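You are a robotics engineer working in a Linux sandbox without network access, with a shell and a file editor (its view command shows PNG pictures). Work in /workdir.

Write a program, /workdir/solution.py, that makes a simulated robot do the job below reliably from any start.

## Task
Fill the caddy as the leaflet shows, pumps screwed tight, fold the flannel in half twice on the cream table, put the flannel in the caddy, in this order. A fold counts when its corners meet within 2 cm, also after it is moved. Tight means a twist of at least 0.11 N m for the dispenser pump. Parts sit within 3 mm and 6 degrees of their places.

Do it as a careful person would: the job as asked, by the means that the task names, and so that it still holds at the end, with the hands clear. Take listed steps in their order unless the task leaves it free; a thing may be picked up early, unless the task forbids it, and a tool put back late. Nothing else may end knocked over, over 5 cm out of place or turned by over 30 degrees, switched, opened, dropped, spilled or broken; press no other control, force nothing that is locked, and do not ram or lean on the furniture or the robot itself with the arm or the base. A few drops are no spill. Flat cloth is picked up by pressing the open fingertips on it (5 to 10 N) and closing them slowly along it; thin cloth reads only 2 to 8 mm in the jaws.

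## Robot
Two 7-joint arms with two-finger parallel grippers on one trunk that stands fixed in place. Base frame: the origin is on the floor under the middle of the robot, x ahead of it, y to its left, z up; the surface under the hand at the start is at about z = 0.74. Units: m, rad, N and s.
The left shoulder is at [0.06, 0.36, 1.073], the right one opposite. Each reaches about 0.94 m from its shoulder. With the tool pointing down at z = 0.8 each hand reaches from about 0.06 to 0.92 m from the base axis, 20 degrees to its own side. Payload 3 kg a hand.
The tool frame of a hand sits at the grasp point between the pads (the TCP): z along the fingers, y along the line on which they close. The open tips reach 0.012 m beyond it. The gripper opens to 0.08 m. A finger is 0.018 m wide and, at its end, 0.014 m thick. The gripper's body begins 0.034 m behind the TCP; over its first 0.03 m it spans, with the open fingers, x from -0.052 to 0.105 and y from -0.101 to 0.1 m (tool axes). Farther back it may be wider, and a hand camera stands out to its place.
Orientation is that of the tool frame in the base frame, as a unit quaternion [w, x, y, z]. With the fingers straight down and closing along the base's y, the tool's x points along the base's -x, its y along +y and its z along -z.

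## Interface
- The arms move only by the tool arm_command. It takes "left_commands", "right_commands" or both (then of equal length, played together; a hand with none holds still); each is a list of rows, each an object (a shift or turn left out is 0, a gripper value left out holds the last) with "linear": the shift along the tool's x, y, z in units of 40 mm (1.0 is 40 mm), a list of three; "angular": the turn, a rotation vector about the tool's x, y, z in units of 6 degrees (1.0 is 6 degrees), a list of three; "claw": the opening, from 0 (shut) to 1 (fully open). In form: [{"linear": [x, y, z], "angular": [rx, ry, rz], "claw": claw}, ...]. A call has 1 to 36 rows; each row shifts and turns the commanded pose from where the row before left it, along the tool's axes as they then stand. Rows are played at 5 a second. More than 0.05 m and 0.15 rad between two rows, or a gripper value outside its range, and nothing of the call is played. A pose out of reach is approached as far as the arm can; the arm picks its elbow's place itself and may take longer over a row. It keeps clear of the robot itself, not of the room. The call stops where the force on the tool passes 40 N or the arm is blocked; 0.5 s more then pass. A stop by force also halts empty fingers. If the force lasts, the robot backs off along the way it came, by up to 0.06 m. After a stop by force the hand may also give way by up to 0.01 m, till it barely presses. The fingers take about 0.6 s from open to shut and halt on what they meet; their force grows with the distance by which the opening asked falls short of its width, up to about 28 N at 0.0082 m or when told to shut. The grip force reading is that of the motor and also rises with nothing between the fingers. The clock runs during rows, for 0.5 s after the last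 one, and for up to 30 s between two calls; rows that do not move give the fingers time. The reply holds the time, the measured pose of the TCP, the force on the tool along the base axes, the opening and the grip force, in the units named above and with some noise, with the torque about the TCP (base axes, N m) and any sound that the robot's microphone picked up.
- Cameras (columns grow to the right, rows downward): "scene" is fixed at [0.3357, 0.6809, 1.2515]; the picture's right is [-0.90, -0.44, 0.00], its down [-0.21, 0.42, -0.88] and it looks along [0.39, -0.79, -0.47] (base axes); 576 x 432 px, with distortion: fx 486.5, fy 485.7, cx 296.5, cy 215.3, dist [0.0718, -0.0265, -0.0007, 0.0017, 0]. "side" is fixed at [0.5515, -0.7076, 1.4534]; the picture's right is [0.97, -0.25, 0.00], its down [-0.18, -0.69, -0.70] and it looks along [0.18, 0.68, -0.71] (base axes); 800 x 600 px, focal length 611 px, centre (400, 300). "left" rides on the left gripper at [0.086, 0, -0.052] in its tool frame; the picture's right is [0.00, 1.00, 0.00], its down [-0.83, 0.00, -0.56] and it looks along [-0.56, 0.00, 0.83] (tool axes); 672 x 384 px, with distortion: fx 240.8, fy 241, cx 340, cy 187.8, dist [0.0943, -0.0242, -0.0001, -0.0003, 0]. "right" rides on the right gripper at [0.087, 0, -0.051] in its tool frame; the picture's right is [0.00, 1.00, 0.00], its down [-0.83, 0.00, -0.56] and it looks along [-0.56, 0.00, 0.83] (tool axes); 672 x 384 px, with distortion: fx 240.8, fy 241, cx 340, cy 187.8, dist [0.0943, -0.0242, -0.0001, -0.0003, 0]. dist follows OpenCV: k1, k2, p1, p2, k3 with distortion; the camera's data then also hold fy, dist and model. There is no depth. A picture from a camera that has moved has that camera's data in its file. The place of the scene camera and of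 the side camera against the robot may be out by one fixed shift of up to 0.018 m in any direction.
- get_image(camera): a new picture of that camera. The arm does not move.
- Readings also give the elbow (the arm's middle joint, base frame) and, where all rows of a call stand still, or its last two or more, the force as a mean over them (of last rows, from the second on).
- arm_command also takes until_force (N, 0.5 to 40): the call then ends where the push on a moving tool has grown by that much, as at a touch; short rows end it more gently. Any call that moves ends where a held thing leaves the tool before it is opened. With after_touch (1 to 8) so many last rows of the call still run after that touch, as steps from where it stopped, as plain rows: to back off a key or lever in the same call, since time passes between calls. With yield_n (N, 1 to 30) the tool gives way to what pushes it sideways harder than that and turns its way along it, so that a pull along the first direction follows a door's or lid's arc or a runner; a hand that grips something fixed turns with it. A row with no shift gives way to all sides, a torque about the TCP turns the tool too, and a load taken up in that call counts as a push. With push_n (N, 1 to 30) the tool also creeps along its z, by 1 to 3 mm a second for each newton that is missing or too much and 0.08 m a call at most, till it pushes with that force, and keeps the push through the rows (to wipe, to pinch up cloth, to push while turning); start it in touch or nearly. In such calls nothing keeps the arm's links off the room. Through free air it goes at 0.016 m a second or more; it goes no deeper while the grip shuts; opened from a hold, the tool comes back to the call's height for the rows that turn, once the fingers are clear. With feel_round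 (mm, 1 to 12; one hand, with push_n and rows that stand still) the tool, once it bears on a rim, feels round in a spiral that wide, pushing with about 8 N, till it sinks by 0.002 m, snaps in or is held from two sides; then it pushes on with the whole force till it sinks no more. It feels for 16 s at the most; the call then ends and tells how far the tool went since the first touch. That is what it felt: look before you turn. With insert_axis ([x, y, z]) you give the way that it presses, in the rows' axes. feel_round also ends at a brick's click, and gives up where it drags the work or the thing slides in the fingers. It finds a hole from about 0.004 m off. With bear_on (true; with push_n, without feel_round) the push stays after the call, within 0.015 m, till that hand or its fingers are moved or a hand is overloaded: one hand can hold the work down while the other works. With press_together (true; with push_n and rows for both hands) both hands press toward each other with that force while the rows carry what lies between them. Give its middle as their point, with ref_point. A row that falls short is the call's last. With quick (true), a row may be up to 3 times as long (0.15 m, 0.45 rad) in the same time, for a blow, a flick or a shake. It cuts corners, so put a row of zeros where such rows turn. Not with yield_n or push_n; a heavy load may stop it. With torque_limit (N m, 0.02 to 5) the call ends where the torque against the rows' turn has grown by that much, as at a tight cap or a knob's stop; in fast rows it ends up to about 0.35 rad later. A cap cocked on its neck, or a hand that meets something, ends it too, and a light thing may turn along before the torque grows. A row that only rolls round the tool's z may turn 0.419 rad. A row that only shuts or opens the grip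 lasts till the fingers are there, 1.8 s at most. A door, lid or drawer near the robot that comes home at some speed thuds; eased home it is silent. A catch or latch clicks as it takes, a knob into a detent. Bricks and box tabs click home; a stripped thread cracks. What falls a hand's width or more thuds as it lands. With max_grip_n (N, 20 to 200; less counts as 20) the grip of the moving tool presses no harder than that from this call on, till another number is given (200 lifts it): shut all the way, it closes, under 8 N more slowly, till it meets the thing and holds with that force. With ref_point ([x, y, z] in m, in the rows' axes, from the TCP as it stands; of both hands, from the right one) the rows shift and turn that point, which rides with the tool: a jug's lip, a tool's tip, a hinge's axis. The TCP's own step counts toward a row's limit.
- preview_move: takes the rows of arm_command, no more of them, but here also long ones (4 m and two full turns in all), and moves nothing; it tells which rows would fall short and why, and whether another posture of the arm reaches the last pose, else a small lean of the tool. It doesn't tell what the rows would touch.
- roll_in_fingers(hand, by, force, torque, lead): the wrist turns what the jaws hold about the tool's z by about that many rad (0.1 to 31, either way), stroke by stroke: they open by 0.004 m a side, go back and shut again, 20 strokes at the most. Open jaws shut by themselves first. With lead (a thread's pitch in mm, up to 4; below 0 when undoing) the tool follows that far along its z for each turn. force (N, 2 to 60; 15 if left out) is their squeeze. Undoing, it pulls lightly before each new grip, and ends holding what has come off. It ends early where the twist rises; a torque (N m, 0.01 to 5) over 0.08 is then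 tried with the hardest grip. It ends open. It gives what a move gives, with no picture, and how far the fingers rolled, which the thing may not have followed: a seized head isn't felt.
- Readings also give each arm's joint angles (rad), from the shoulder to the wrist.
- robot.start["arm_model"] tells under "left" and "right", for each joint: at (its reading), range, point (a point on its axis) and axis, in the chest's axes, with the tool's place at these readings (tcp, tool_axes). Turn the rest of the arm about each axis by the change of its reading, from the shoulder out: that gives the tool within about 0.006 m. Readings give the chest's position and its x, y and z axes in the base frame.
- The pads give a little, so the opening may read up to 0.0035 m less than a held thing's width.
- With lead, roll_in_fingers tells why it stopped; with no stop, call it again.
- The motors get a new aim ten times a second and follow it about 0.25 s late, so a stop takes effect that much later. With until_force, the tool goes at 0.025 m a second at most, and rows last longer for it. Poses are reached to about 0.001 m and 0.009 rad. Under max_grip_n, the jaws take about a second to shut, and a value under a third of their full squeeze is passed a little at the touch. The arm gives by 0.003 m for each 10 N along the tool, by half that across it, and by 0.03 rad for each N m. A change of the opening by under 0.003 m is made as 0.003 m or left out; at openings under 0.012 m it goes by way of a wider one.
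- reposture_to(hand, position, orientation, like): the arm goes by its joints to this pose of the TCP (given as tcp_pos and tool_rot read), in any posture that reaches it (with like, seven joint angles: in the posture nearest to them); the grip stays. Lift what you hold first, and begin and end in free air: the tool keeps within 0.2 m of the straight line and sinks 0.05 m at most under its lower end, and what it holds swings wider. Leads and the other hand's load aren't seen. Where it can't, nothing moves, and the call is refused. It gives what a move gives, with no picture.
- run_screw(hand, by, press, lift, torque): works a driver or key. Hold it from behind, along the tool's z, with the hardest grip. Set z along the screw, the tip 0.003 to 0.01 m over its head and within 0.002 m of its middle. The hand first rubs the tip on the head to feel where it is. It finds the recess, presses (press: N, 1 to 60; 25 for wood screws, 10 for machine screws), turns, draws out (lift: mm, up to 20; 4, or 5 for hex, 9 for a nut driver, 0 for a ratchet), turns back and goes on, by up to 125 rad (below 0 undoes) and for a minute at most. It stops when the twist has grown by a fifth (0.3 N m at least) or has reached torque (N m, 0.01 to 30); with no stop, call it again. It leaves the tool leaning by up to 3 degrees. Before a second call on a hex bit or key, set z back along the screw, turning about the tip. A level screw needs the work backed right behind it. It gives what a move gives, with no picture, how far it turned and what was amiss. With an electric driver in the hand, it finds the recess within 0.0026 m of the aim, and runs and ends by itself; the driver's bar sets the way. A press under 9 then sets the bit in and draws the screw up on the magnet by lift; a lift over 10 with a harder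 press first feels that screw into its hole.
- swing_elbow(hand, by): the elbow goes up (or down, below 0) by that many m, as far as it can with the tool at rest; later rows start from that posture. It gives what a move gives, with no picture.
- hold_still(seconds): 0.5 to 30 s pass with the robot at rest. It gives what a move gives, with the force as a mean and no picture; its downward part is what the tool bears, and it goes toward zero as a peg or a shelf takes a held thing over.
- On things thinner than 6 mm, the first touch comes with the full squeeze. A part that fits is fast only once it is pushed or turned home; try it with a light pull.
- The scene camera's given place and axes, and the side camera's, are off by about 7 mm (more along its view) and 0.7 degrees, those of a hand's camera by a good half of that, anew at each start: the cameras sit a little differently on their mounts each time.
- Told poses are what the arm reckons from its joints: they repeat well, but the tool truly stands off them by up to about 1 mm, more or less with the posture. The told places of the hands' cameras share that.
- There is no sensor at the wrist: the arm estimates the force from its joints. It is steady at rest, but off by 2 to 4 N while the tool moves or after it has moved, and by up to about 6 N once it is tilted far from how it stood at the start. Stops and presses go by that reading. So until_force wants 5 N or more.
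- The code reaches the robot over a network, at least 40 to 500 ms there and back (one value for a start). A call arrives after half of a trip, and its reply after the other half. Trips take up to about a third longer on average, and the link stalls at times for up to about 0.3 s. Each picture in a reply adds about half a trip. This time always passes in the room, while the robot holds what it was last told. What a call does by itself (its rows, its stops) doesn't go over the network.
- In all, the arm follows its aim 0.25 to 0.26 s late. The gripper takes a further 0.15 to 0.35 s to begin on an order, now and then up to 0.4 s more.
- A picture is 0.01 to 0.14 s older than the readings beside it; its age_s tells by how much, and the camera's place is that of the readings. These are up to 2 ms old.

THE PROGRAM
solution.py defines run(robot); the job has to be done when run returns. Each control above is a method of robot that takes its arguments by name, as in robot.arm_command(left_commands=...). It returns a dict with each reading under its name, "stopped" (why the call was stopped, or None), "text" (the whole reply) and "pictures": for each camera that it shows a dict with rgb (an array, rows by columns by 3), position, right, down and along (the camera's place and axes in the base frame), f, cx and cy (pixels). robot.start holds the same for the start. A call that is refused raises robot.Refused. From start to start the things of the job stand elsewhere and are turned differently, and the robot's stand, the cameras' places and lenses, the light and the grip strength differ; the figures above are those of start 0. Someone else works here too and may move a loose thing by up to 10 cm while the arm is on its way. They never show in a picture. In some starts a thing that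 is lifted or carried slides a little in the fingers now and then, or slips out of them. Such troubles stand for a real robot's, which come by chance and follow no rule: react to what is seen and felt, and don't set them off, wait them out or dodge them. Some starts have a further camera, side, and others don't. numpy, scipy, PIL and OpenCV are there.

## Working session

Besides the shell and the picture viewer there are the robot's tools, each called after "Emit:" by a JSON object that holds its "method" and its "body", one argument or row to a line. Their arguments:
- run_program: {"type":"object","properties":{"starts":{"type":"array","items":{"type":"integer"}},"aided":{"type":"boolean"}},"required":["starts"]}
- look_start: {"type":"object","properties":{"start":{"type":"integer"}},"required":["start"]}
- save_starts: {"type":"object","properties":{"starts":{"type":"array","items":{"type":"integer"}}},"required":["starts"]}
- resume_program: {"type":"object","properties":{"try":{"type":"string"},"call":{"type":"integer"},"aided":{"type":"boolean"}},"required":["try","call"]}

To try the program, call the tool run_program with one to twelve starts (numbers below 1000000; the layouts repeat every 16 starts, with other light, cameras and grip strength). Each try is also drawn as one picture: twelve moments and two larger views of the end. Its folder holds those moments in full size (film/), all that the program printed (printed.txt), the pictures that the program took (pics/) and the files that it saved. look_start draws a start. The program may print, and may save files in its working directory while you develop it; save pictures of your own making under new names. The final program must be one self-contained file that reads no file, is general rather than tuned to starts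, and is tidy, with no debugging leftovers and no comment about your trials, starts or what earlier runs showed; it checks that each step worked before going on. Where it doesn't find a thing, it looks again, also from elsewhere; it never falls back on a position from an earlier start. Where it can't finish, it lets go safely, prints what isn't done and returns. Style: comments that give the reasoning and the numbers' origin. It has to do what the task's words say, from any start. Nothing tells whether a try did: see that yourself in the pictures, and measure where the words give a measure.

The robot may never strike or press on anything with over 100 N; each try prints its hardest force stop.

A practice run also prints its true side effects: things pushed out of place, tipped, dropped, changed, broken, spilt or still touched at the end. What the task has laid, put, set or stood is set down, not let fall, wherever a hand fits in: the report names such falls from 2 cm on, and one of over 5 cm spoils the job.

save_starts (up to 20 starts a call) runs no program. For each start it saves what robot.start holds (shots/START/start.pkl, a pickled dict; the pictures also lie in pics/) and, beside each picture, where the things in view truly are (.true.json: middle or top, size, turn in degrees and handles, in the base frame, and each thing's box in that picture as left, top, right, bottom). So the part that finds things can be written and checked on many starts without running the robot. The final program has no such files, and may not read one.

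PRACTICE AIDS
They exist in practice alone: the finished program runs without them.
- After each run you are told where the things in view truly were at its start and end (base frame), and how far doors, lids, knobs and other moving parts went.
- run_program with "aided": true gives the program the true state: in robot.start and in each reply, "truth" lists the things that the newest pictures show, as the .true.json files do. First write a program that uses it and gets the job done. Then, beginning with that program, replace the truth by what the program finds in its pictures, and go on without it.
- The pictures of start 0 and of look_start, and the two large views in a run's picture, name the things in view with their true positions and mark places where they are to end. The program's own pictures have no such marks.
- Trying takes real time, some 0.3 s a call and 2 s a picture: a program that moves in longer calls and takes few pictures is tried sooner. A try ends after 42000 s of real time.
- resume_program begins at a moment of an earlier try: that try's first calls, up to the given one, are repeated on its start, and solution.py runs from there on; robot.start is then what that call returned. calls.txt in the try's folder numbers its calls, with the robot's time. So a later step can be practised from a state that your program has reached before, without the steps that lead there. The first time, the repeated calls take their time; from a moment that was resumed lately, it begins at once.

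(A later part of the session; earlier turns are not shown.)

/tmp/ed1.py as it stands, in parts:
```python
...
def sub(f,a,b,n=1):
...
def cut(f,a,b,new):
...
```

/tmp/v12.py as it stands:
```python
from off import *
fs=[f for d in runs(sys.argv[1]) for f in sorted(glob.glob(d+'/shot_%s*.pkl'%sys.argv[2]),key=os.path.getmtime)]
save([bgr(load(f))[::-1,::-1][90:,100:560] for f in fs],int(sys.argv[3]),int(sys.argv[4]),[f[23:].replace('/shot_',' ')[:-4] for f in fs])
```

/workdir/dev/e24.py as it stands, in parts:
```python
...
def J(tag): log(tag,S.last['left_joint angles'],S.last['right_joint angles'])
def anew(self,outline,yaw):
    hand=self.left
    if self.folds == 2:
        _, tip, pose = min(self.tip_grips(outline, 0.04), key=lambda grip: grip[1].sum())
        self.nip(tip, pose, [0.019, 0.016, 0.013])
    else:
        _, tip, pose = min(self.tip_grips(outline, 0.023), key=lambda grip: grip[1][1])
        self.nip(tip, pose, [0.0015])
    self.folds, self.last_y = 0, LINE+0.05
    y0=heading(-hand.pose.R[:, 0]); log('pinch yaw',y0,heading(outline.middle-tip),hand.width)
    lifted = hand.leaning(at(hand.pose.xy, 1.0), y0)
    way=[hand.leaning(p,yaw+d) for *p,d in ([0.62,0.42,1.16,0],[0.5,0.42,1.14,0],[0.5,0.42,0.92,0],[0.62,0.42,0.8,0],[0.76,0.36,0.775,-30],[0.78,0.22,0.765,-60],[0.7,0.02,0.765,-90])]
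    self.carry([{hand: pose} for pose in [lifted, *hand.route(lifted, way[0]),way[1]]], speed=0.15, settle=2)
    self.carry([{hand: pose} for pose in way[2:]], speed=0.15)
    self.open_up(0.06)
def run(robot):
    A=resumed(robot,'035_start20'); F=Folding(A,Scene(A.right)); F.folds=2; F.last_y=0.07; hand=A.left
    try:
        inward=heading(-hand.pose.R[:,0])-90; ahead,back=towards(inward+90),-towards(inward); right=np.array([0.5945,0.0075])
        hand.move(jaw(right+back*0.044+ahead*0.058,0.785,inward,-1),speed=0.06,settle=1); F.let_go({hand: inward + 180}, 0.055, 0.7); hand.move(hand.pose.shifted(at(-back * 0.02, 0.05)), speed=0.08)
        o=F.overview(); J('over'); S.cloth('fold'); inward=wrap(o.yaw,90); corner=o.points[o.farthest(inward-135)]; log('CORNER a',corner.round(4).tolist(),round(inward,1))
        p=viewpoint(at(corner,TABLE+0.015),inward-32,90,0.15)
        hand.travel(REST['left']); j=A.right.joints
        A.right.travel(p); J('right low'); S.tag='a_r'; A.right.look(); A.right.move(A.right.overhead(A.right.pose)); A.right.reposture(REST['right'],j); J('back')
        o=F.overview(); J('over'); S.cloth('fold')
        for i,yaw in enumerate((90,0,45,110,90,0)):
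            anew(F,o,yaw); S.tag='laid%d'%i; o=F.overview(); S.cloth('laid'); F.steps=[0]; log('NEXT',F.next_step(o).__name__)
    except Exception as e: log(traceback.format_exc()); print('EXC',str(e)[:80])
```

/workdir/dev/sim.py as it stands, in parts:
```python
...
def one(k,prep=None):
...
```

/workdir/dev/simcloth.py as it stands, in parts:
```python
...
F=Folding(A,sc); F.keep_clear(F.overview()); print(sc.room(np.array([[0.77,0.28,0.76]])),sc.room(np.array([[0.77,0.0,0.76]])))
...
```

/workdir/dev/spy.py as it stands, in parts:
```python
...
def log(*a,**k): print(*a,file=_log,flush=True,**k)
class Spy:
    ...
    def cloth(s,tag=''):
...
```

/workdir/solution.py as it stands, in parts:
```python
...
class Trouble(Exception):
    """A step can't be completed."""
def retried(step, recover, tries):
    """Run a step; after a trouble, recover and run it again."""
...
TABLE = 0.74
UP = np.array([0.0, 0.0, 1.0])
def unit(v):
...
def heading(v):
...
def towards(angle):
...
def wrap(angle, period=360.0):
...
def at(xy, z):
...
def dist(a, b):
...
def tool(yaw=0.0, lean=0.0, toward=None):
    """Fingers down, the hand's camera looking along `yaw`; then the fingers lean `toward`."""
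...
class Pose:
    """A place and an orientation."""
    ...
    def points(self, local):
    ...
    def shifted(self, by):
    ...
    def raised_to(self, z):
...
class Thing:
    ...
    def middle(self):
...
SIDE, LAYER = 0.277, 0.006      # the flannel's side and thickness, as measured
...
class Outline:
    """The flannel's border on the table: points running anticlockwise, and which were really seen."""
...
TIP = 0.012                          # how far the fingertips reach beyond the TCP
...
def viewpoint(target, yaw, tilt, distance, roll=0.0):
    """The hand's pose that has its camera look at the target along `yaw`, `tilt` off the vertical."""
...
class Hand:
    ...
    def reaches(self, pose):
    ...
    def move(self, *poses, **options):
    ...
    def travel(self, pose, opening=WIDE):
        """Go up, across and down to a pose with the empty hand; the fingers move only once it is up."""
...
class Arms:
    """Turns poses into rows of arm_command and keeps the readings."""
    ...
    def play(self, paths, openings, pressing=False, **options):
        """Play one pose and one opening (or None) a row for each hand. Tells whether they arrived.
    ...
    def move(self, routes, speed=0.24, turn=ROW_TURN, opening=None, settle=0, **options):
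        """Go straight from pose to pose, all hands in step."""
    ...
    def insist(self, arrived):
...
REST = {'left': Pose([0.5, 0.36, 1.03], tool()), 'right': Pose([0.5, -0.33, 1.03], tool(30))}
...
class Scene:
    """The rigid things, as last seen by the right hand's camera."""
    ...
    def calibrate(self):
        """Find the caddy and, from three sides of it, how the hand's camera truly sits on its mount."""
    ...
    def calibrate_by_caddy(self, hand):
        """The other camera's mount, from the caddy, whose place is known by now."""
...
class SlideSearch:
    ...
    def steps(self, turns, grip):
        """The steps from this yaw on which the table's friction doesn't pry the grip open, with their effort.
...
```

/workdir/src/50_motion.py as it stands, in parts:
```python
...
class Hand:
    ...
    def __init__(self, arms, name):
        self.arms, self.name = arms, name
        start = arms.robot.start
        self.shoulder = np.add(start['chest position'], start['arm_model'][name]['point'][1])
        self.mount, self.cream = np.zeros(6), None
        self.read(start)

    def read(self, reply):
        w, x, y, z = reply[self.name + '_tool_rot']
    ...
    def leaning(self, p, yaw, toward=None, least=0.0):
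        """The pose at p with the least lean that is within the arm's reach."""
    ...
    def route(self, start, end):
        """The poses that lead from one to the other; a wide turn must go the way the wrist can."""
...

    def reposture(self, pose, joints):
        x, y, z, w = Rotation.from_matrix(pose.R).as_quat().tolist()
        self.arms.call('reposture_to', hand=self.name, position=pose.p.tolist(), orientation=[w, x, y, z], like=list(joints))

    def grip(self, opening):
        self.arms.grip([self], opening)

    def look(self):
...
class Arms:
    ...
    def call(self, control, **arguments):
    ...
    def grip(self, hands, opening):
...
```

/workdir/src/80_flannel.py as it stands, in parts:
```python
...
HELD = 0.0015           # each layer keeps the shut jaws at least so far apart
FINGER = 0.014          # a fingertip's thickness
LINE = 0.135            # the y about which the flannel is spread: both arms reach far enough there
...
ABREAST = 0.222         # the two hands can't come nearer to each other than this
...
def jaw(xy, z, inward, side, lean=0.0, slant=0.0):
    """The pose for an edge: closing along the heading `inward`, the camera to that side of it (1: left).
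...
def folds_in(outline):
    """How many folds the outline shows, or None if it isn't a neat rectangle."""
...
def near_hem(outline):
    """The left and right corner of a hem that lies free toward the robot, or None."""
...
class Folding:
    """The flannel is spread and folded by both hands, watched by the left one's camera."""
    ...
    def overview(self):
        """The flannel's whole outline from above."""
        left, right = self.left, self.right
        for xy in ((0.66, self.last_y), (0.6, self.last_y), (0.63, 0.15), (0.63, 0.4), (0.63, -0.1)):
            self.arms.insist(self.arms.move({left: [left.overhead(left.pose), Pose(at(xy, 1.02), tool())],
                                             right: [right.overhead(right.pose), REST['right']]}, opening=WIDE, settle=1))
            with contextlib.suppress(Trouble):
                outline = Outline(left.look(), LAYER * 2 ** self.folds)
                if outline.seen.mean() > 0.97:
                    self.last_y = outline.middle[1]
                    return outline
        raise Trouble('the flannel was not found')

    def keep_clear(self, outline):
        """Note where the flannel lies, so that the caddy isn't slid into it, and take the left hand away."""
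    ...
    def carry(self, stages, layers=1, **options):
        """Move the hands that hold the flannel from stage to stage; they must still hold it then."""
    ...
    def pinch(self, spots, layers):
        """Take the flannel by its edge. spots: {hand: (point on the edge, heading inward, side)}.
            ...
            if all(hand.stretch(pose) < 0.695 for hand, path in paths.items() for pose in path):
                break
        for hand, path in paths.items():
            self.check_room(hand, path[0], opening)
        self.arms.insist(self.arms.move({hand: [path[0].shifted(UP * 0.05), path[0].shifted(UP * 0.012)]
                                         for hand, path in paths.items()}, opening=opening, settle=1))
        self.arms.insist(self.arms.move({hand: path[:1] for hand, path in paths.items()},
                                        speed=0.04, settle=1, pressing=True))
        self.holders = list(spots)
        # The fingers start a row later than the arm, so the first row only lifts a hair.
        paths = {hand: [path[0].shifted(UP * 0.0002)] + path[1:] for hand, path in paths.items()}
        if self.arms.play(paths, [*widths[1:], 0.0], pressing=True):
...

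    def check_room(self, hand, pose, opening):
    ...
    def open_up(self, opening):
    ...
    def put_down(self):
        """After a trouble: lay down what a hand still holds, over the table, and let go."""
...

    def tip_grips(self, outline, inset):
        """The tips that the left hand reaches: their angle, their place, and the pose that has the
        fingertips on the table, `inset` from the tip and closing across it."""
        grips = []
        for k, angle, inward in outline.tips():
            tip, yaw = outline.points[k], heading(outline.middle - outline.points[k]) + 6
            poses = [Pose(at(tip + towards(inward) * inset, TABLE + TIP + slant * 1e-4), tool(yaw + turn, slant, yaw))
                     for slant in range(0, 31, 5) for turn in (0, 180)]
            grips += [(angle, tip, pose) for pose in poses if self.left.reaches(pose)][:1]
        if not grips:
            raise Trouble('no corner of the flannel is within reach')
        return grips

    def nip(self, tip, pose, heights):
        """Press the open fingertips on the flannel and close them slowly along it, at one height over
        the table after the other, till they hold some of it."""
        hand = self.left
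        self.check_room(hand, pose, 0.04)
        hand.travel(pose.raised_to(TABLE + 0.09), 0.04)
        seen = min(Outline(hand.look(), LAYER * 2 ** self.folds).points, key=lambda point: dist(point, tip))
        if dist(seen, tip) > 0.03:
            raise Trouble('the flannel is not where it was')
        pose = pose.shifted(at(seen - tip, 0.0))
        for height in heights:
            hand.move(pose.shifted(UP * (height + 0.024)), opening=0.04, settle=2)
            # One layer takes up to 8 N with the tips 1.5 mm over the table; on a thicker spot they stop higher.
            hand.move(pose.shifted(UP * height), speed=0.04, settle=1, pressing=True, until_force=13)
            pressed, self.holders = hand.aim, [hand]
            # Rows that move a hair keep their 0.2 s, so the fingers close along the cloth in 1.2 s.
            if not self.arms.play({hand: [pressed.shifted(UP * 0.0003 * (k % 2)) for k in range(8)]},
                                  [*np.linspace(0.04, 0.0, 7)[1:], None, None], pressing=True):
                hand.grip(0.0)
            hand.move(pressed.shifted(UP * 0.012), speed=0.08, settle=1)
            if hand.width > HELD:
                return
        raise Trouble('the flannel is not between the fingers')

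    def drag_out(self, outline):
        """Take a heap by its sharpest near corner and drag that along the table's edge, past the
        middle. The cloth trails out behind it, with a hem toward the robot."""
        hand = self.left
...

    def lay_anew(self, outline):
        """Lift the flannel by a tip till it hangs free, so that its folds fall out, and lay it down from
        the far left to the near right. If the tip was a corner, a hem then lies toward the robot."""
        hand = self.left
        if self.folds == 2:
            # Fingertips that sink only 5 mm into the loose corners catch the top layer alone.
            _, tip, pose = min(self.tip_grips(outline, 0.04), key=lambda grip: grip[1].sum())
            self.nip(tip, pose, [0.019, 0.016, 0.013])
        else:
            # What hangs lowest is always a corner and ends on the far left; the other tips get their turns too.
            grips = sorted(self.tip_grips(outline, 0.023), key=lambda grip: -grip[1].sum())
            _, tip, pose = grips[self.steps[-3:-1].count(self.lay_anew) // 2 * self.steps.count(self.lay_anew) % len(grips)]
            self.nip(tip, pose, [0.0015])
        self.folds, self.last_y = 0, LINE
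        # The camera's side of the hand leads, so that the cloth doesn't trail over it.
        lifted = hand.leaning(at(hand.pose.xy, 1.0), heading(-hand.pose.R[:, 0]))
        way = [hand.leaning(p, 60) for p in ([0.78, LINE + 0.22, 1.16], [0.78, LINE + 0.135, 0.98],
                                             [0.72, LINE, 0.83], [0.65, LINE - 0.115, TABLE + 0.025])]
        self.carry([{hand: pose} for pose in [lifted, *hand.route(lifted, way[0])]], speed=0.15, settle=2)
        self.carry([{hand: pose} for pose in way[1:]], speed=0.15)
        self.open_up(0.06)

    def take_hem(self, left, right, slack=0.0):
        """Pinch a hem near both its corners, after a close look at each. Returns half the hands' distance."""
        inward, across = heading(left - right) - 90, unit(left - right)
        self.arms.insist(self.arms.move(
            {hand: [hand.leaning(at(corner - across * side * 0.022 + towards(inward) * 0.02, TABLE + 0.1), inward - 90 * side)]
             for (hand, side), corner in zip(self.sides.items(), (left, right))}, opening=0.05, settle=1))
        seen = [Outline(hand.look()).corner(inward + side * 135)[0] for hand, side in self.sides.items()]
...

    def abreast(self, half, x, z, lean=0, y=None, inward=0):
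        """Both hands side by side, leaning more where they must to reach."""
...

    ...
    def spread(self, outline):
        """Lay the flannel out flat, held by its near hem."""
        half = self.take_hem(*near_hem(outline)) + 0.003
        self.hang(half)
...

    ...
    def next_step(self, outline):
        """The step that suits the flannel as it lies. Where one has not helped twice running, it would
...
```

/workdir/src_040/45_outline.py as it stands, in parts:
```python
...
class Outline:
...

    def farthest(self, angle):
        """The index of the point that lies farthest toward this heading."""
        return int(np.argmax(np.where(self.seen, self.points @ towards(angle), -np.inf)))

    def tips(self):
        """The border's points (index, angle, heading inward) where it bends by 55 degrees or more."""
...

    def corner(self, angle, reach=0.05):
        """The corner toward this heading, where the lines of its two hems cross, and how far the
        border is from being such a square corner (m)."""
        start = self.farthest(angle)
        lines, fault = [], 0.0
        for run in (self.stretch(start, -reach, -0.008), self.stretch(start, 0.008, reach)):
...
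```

```bash
cd /workdir; cat > /tmp/e1.py <<'E'
exec(open('/tmp/ed1.py').read())
f='50_motion.py'
cut(f,'    def reposture(self','    def grip(self, opening)','''    def untwist(self):
        """Close to its shoulder the arm may slip into the mirrored posture, with the first and third
        joint wound against each other and no room left. High over the table, that is undone."""
        if abs(self.joints[0] - self.joints[2]) > 2.4 or self.joints[1] < -0.8:
            x, y, z, w = Rotation.from_matrix(self.pose.R).as_quat().tolist()
            self.arms.call('reposture_to', hand=self.name, position=self.pose.p.tolist(), orientation=[w, x, y, z],
                           like=self.first_joints)

''')
sub(f,'''        self.read(start)
''','''        self.read(start)
        self.first_joints = list(self.joints)
''')
f='80_flannel.py'
sub(f,'''            with contextlib.suppress(Trouble):
                outline = Outline(left.look(), LAYER * 2 ** self.folds)''','''            left.untwist()
            right.untwist()
            with contextlib.suppress(Trouble):
                outline = Outline(left.look(), LAYER * 2 ** self.folds)''')
cut(f,'    def lay_anew(self','    def take_hem(','''    def lay_anew(self, outline):
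        """Let the flannel hang by a tip off the table's edge, so that its folds fall out, and draw it over
        the edge and round to the right. By a corner it comes to lie as a triangle, a hem toward the robot."""
        hand = self.left
        if self.folds == 2:
            # Fingertips that sink only 5 mm into the loose corners catch the top layer alone.
            _, tip, pose = min(self.tip_grips(outline, 0.04), key=lambda grip: grip[1].sum())
            self.nip(tip, pose, [0.019, 0.016, 0.013])
        else:
            # What hangs lowest is always a corner and ends on the far left; the other tips get their turns too.
            grips = sorted(self.tip_grips(outline, 0.023), key=lambda grip: -grip[1].sum())
            _, tip, pose = grips[max(self.steps.count(self.lay_anew) - 2, 0) % len(grips)]
            self.nip(tip, pose, [0.0015])
        self.folds, self.last_y = 0, LINE + 0.05
        # The side corners hang on the tip's side of the fingers; that is to face right as they come over
        # the edge. Leaning back keeps the wrist away from the shoulder.
        yaw = heading(-hand.pose.R[:, 0])
        flip = 180 * (towards(yaw) @ (outline.middle - tip) < 0)
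        lifted = hand.leaning(at(hand.pose.xy, 1.0), yaw)
        way = [Pose([x, LINE + y, z], tool(turn - flip, lean, 180)) for x, y, z, turn, lean in (
            (0.64, 0.27, 1.08, 90, 0), (0.5, 0.285, 1.02, 90, 30), (0.5, 0.285, 0.9, 90, 25), (0.62, 0.285, 0.8, 90, 0))]
        way += [hand.leaning([x, LINE + y, TABLE + 0.03], turn - flip)
                for x, y, turn in ((0.76, 0.225, 60), (0.78, 0.085, 50), (0.7, -0.115, 45))]
        self.carry([{hand: pose} for pose in [lifted, *hand.route(lifted, way[0]), way[1]]], speed=0.15, settle=2)
        self.carry([{hand: pose} for pose in way[2:]], speed=0.15)
        self.open_up(0.06)

''')
E
python3 /tmp/e1.py; cat > /tmp/e2.py <<'E'
s=open('/workdir/dev/e24.py').read()
i=s.index('def anew'); j=s.index('def run(')
s=s[:i]+s[j:]
i=s.index("        p=viewpoint"); j=s.index("    except Exception")
s=s[:i]+'''        for i in range(7):
            st=F.next_step(o); F.steps.append(st); log('STEP',st.__name__)
            try: st(o)
            except Trouble as e: log('TROUBLE',e); F.put_down()
            J('after'); S.tag='laid%d'%i; o=F.overview(); S.cloth('laid'); fo=folds_in(o); F.folds = fo if fo is not None and fo <= F.folds else 0
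'''+s[j:]
open('/workdir/dev/e25.py','w').write(s)
E
python3 /tmp/e2.py; cat src/[0-9]*.py dev/spy.py dev/e25.py > solution.py; python3 -m py_compile solution.py
```

```text
(no output)
```

Emit:
{"method": "resume_program", "body": {
  "try": "035_start20",
  "call": 74,
  "aided": true
}}

```text
start 20: the program ran to its end; ended at 333 s after 72 calls; force stops 0; side effects: none; picture: runs/043_start20/film.png
truly, at the start (base frame, m): caddy middle [0.851, -0.329, 0.755], turned -92.0 degrees; hand wash bottle middle [0.633, -0.181, 0.789], turned -79.0 degrees; hand lotion bottle middle [0.636, -0.295, 0.789], turned -102.0 degrees; soap bar middle [0.705, -0.157, 0.771], turned 8.0 degrees; dispenser pump middle [0.639, -0.427, 0.805], turned -108.0 degrees; dispenser pump middle [0.62, -0.484, 0.805], turned -108.0 degrees; flannel middle [0.765, 0.273, 0.761], its own corners [[0.864, 0.296, 0.744], [0.808, 0.173, 0.743], [0.818, 0.22, 0.769], [0.692, 0.39, 0.743]], 31% lying open; cream table top [0.915, -0.02, 0.74], turned -90.0 degrees; caddy top [0.85, -0.36, 0.746], turned -92.0 degrees; pump holder middle [0.636, -0.457, 0.777], turned -108.0 degrees
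truly, at the end (base frame, m): caddy middle [0.851, -0.329, 0.755], turned -92.0 degrees; hand wash bottle middle [0.633, -0.181, 0.789], turned -79.0 degrees; hand lotion bottle middle [0.636, -0.295, 0.789], turned -102.0 degrees; soap bar middle [0.705, -0.157, 0.771], turned 8.0 degrees; dispenser pump middle [0.639, -0.427, 0.805], turned -108.0 degrees; dispenser pump middle [0.62, -0.484, 0.805], turned -108.0 degrees; flannel middle [0.701, 0.137, 0.756], its own corners [[0.707, 0.248, 0.747], [0.658, 0.128, 0.742], [0.703, 0.244, 0.743], [0.677, -0.001, 0.748]], 33% lying open; cream table top [0.915, -0.02, 0.74], turned -90.0 degrees; caddy top [0.85, -0.36, 0.746], turned -92.0 degrees; pump holder middle [0.636, -0.457, 0.777], turned -108.0 degrees
```

```bash
cd /workdir; grep -v shot runs/043_start20/log.txt | cut -c1-170; ./py /tmp/v12.py 043 laid 4 400
```

```text
over [0.963, 0.476, -0.613, 1.637, 0.298, 1.126, 0.267] [0.412, -0.283, -0.333, 2.473, -0.115, 0.941, -0.363]
fold cloth [[0.605, 0.028, 0.774], [0.597, 0.011, 0.758], [0.596, 0.005, 0.749], [0.595, 0.005, 0.743]] open 0.27 top 0.787 #5 t=151.0
CORNER a [0.5955, 0.0081] -4.1
STEP lay_anew
after [0.836, 1.028, -0.461, 1.372, 0.522, 0.857, 1.014] [0.41, -0.283, -0.333, 2.473, -0.115, 0.941, -0.363]
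laid cloth [[0.705, -0.005, 0.751], [0.597, 0.222, 0.743], [0.764, 0.38, 0.743], [0.591, 0.237, 0.751]] open 0.51 top 0.782 #16 t=185.7
STEP spread
after [0.377, 1.026, -0.251, 1.471, 0.391, 0.162, -1.639] [0.442, 1.288, 0.012, 0.995, -0.024, 0.194, -1.105]
laid cloth [[0.927, -0.003, 0.747], [0.891, 0.249, 0.757], [0.637, 0.265, 0.748], [0.914, 0.266, 0.747]] open 0.57 top 0.764 #29 t=214.9
STEP lay_anew
after [0.96, 1.098, -0.646, 1.356, 0.733, 0.935, 0.923] [0.471, -0.291, -0.398, 2.485, -0.14, 0.929, -0.349]
laid cloth [[0.655, 0.349, 0.754], [0.833, 0.2, 0.743], [0.68, 0.0, 0.75], [0.676, 0.226, 0.757]] open 0.48 top 0.772 #40 t=244.6
STEP lay_anew
#44 t=252.3 stopped in row 5 (left hand): the force on the tool changed by as much as was asked; the commanded pose now lies on the row's line, as far along as the tool g
after [0.853, 1.033, -0.483, 1.375, 0.553, 0.874, 0.997] [0.471, -0.293, -0.393, 2.48, -0.138, 0.935, -0.347]
laid cloth [[0.677, 0.006, 0.773], [0.63, 0.239, 0.744], [0.624, 0.368, 0.745], [0.624, 0.244, 0.748]] open 0.36 top 0.774 #51 t=281.4
STEP spread
TROUBLE the flannel is not where it was
after [0.56, 0.538, -0.339, 2.0, 0.283, 0.646, -1.279] [0.581, 0.902, -0.073, 1.299, 0.072, 0.948, -1.337]
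laid cloth [[0.677, 0.006, 0.773], [0.63, 0.239, 0.744], [0.624, 0.368, 0.745], [0.624, 0.244, 0.748]] open 0.36 top 0.774 #56 t=289.7
STEP spread
TROUBLE the flannel is not where it was
after [0.536, 0.534, -0.311, 1.993, 0.257, 0.656, -1.258] [0.579, 0.901, -0.077, 1.297, 0.07, 0.948, -1.333]
laid cloth [[0.677, 0.006, 0.773], [0.63, 0.239, 0.744], [0.624, 0.368, 0.745], [0.624, 0.244, 0.748]] open 0.36 top 0.774 #61 t=297.9
STEP lay_anew
#65 t=304.6 stopped in row 5 (left hand): the force on the tool changed by as much as was asked; the commanded pose now lies on the row's line, as far along as the tool g
after [0.752, 0.991, -0.34, 1.388, 0.386, 0.829, 1.08] [0.459, -0.284, -0.384, 2.473, -0.124, 0.942, -0.365]
laid cloth [[0.707, 0.248, 0.747], [0.658, 0.128, 0.742], [0.703, 0.244, 0.743], [0.677, -0.001, 0.748]] open 0.33 top 0.785 #72 t=332.4
```

View /workdir/v/a.png

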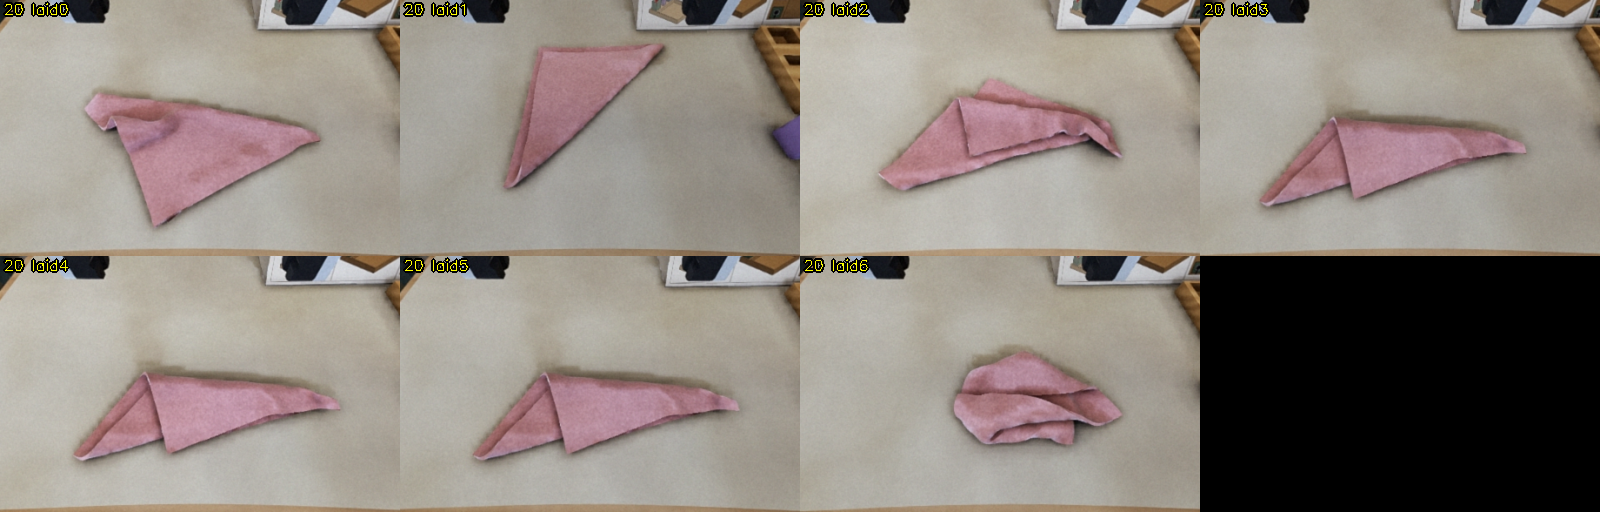

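```bash
cd /workdir; cat > /tmp/e1.py <<'E'
exec(open('/tmp/ed1.py').read())
f='80_flannel.py'
sub(f,'''FINGER = 0.014 ''','''# Fingertips that sink about 5 mm into a pile catch its top layer alone. These heights over the table feel for
# it, from four layers down to one.
TOP_LAYER = np.linspace(0.0195, 0.0015, 5)
FINGER = 0.014 ''')
sub(f,'''        self.holders = list(spots)
''','''        self.holders += spots
''')
cut(f,'    def tip_grips(self','    def take_hem(','''    def tip_grips(self, outline, inset):
        """The tips that the left hand reaches: their angle, their place, and the pose that has the
        fingertips on the table, `inset` from the tip and closing across it."""
        grips = []
        for k, angle, inward in outline.tips():
            tip, yaw = outline.points[k], heading(outline.middle - outline.points[k]) + 6
            poses = [Pose(at(tip + towards(inward) * inset, TABLE + TIP + slant * 1e-4), tool(yaw + turn, slant, yaw))
                     for slant in range(0, 31, 5) for turn in (0, 180)]
            grips += [(angle, tip, pose) for pose in poses if self.left.reaches(pose)][:1]
        if not grips:
            raise Trouble('no corner of the flannel is within reach')
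        return grips

    def take_tip(self, tip, pose, heights):
        """Nip a tip after a close look, since one that stands up is misplaced from afar."""
        self.left.travel(pose.raised_to(TABLE + 0.09), 0.04)
        seen = min(Outline(self.left.look(), LAYER * 2 ** self.folds).points, key=lambda point: dist(point, tip))
        if dist(seen, tip) > 0.03:
            raise Trouble('the flannel is not where it was')
        self.nip(pose.shifted(at(seen - tip, 0.0)), heights)

    def nip(self, pose, heights):
        """Press the left hand's open fingertips on the flannel and close them slowly along it, at one
        height after the other, till they hold some of it."""
        hand = self.left
        self.check_room(hand, pose, 0.04)
        for height in heights:
            hand.move(pose.shifted(UP * (height + 0.024)), opening=0.04, settle=2)
            # One layer takes up to 8 N at the lowest height; on a thicker spot the hand stops higher.
            hand.move(pose.shifted(UP * height), speed=0.04, settle=1, pressing=True, until_force=13)
            pressed, self.holders = hand.aim, [hand]
            # Rows that move a hair keep their 0.2 s, so the fingers close along the cloth in 1.2 s or more.
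            if not self.arms.play({hand: [pressed.shifted(UP * 0.0003 * (k % 2)) for k in range(8)]},
                                  [*np.linspace(0.04, 0.0, 7)[1:], None, None], pressing=True):
                hand.grip(0.0)
            hand.move(pressed.shifted(UP * 0.012), speed=0.08, settle=1)
            if hand.width > HELD:
                return
        raise Trouble('the flannel is not between the fingers')

    def drag_out(self, outline):
        """Take a heap by its sharpest near corner and drag that along the table's edge, past the
        middle. The cloth trails out behind it, with a hem toward the robot."""
        hand = self.left
        _, tip, pose = min(self.tip_grips(outline, 0.023), key=lambda grip: grip[0] + 400 * grip[1][0])
        self.take_tip(tip, pose, TOP_LAYER[-1:])
        way = ((max(tip[0] - 0.022, 0.645), tip[1] - 0.005, -30), (0.645, LINE + 0.195, 30),
               (0.645, LINE + 0.09, 80), (0.66, LINE - 0.11, 100))
        self.last_y = LINE
        self.carry([{hand: hand.leaning([x, y, TABLE + 0.025], yaw)} for x, y, yaw in way], speed=0.15)
        self.open_up(0.06)

    def lay_anew(self, outline):
        """Let the flannel hang by a tip off the table's edge, so that its folds fall out, and draw it over
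        the edge and round to the right. By a corner it comes to lie as a triangle, a hem toward the robot."""
        hand = self.left
        if self.folds:
            # The loose corners are on the near right.
            _, tip, pose = min(self.tip_grips(outline, 0.04), key=lambda grip: grip[1].sum())
        else:
            # What hangs lowest is always a corner and ends on the left; the other tips get their turns too.
            grips = sorted(self.tip_grips(outline, 0.03), key=lambda grip: -grip[1][1])
            _, tip, pose = grips[max(self.steps.count(self.lay_anew) - 2, 0) % len(grips)]
        self.take_tip(tip, pose, TOP_LAYER[0 if self.folds == 2 else 2:])
        self.folds, self.last_y = 0, LINE + 0.05
        # The side corners hang on the tip's side of the fingers; that is to face right as they come over
        # the edge. Leaning back keeps the wrist away from the shoulder.
        yaw = heading(-hand.pose.R[:, 0])
        flip = 180 * (towards(yaw) @ (outline.middle - tip) < 0)
        lifted = hand.leaning(at(hand.pose.xy, 1.0), yaw)
        way = [Pose([x, LINE + 0.285, z], tool(90 - flip, lean, 180))
               for x, z, lean in ((0.64, 1.08, 0), (0.5, 1.02, 30), (0.5, 0.9, 25), (0.62, 0.8, 0))]
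        way += [hand.leaning([x, LINE + y, TABLE + 0.03], turn - flip)
                for x, y, turn in ((0.76, 0.225, 60), (0.79, 0.085, 50), (0.69, -0.115, 45))]
        self.carry([{hand: pose} for pose in [lifted, *hand.route(lifted, way[0]), way[1]]], speed=0.15, settle=2)
        self.carry([{hand: pose} for pose in way[2:]], speed=0.15)
        self.open_up(0.06)

''')
cut(f,'    def take_hem(self','    def abreast(','''    def take_hem(self, left, right, slack=0.0, doubled=False):
        """Pinch a hem near both its corners, after a close look at each. Returns half the hands' distance.
        Where the left corner may lie `doubled` on another, only the top layer is taken there."""
        inward, across = heading(left - right) - 90, unit(left - right)
        self.arms.insist(self.arms.move(
            {hand: [hand.leaning(at(corner - across * side * 0.022 + towards(inward) * 0.02, TABLE + 0.1), inward - 90 * side)]
             for (hand, side), corner in zip(self.sides.items(), (left, right))}, opening=0.05, settle=1))
        seen = [Outline(hand.look()).corner(inward + side * 135, near=corner)[0]
                for (hand, side), corner in zip(self.sides.items(), (left, right))]
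        if max(dist(seen[0], left), dist(seen[1], right)) > 0.05 or not 0.2 < dist(*seen) < 0.3:
            raise Trouble('the flannel is not where it was')
        left, right = seen
        inward, across = heading(left - right) - 90, unit(left - right)
        inset = float(np.clip((dist(left, right) - slack - ABREAST) / 2, 0.008, 0.025))
        spots = {hand: (corner - across * side * inset, inward, side) for (hand, side), corner in zip(self.sides.items(), seen)}
        if doubled:
            self.nip(jaw(spots.pop(self.left)[0] + towards(inward) * 0.04, TABLE + TIP, inward, 1), TOP_LAYER[2:])
        self.pinch(spots, 1)
        return dist(left, right) / 2 - inset

''')
sub(f,'''half = self.take_hem(*near_hem(outline)) + 0.003''','''half = self.take_hem(*near_hem(outline), doubled=self.lay_anew in self.steps[-2:]) + 0.003''')
f='45_outline.py'
sub(f,'''    def farthest(self, angle):
        """The index of the point that lies farthest toward this heading."""
        return int(np.argmax(np.where(self.seen, self.points @ towards(angle), -np.inf)))
''','''    def farthest(self, angle, near=None):
        """The index of the point that lies farthest toward this heading, of all or of those within 6 cm of `near`."""
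        among = self.seen & (near is None or np.linalg.norm(self.points - near, axis=1) < 0.06)
        if not among.any():
            raise Trouble('the flannel is not where it was')
        return int(np.argmax(np.where(among, self.points @ towards(angle), -np.inf)))
''')
sub(f,'def corner(self, angle, reach=0.05):','def corner(self, angle, near=None, reach=0.05):')
sub(f,'start = self.farthest(angle)\n','start = self.farthest(angle, near)\n')
E
python3 /tmp/e1.py; cat > dev/e26.py <<'E'
# ---- cloth trials: fold, level view, unfold on purpose, fold again
def gaps(c): return np.round(sorted(np.linalg.norm((c[i]-c[j])[:2])*1000 for i in range(4) for j in range(i))).astype(int).tolist()
def level(F,o,tag):
    hand=F.right; inward=wrap(o.yaw,90); corner=o.points[o.farthest(inward-135)]; log('CORNER',tag,corner.round(4).tolist(),round(inward,1)); g=gaps(S.cloth('fold'))[-1]
    hand.travel(viewpoint(at(corner,TABLE+0.015),inward-32,90,0.14)); S.tag=tag+'_90'; hand.look()
    hand.move(viewpoint(at(corner,TABLE+0.013),inward-50,88,0.16),settle=1); S.tag=tag+'_88'; hand.look()
    hand.travel(REST['right']); hand.untwist(); return g
def run(robot):
    globals()['S']=Spy(robot); A=Arms(S); sc=Scene(A.right); F=Folding(A,sc); t0=time.time(); out=[]
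    try:
        F.keep_clear(F.overview()); sc.calibrate(); sc.calibrate_by_caddy(A.left); pickle.dump({h.name:h.mount for h in A.hands},open('mounts.pkl','wb')); sc.heaps=[]
        ns=F.next_step; nip=F.nip
        def next_step(o):
            if len(F.steps)>12: raise RuntimeError('enough')
            r=ns(o); S.cloth('fold1' if F.folds==1 else 'step'); log('STEP',r.__name__,S.n); return r
        def nip2(p,h): nip(p,h); log('NIP %.4f'%(A.left.pose.p[2]-p.p[2]-0.012),A.left.width)
        def rec(): log('RECOVER'); F.put_down()
        F.next_step=next_step; F.nip=nip2
        o=retried(F.fold,rec,2); out.append(level(F,o,'a')); sc.heaps=[]
        log('UNFOLDED'); F.steps.append(F.lay_anew)
        try: F.lay_anew(F.overview())
        except Trouble as e: log('TROUBLE',e); rec()
        o=retried(F.fold,rec,3); out.append(level(F,o,'b'))
    except Exception as e: log(traceback.format_exc()); print('EXC',str(e)[:80])
    print(out,[s.__name__[:4] for s in F.steps],round(time.time()-t0))
E
cat src/[0-9]*.py dev/spy.py dev/e26.py > solution.py; python3 -m py_compile solution.py; ./py dev/simcloth.py 0 2>&1 | tail -5
```

```text
    self.clamp(lean)
    ~~~~~~~~~~^^^^^^
  File "/workdir/src/85_stowing.py", line 52, in clamp
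    raise Trouble("the flannel does not jut out over the table's edge as it should")
off.Trouble: the flannel does not jut out over the table's edge as it should
```

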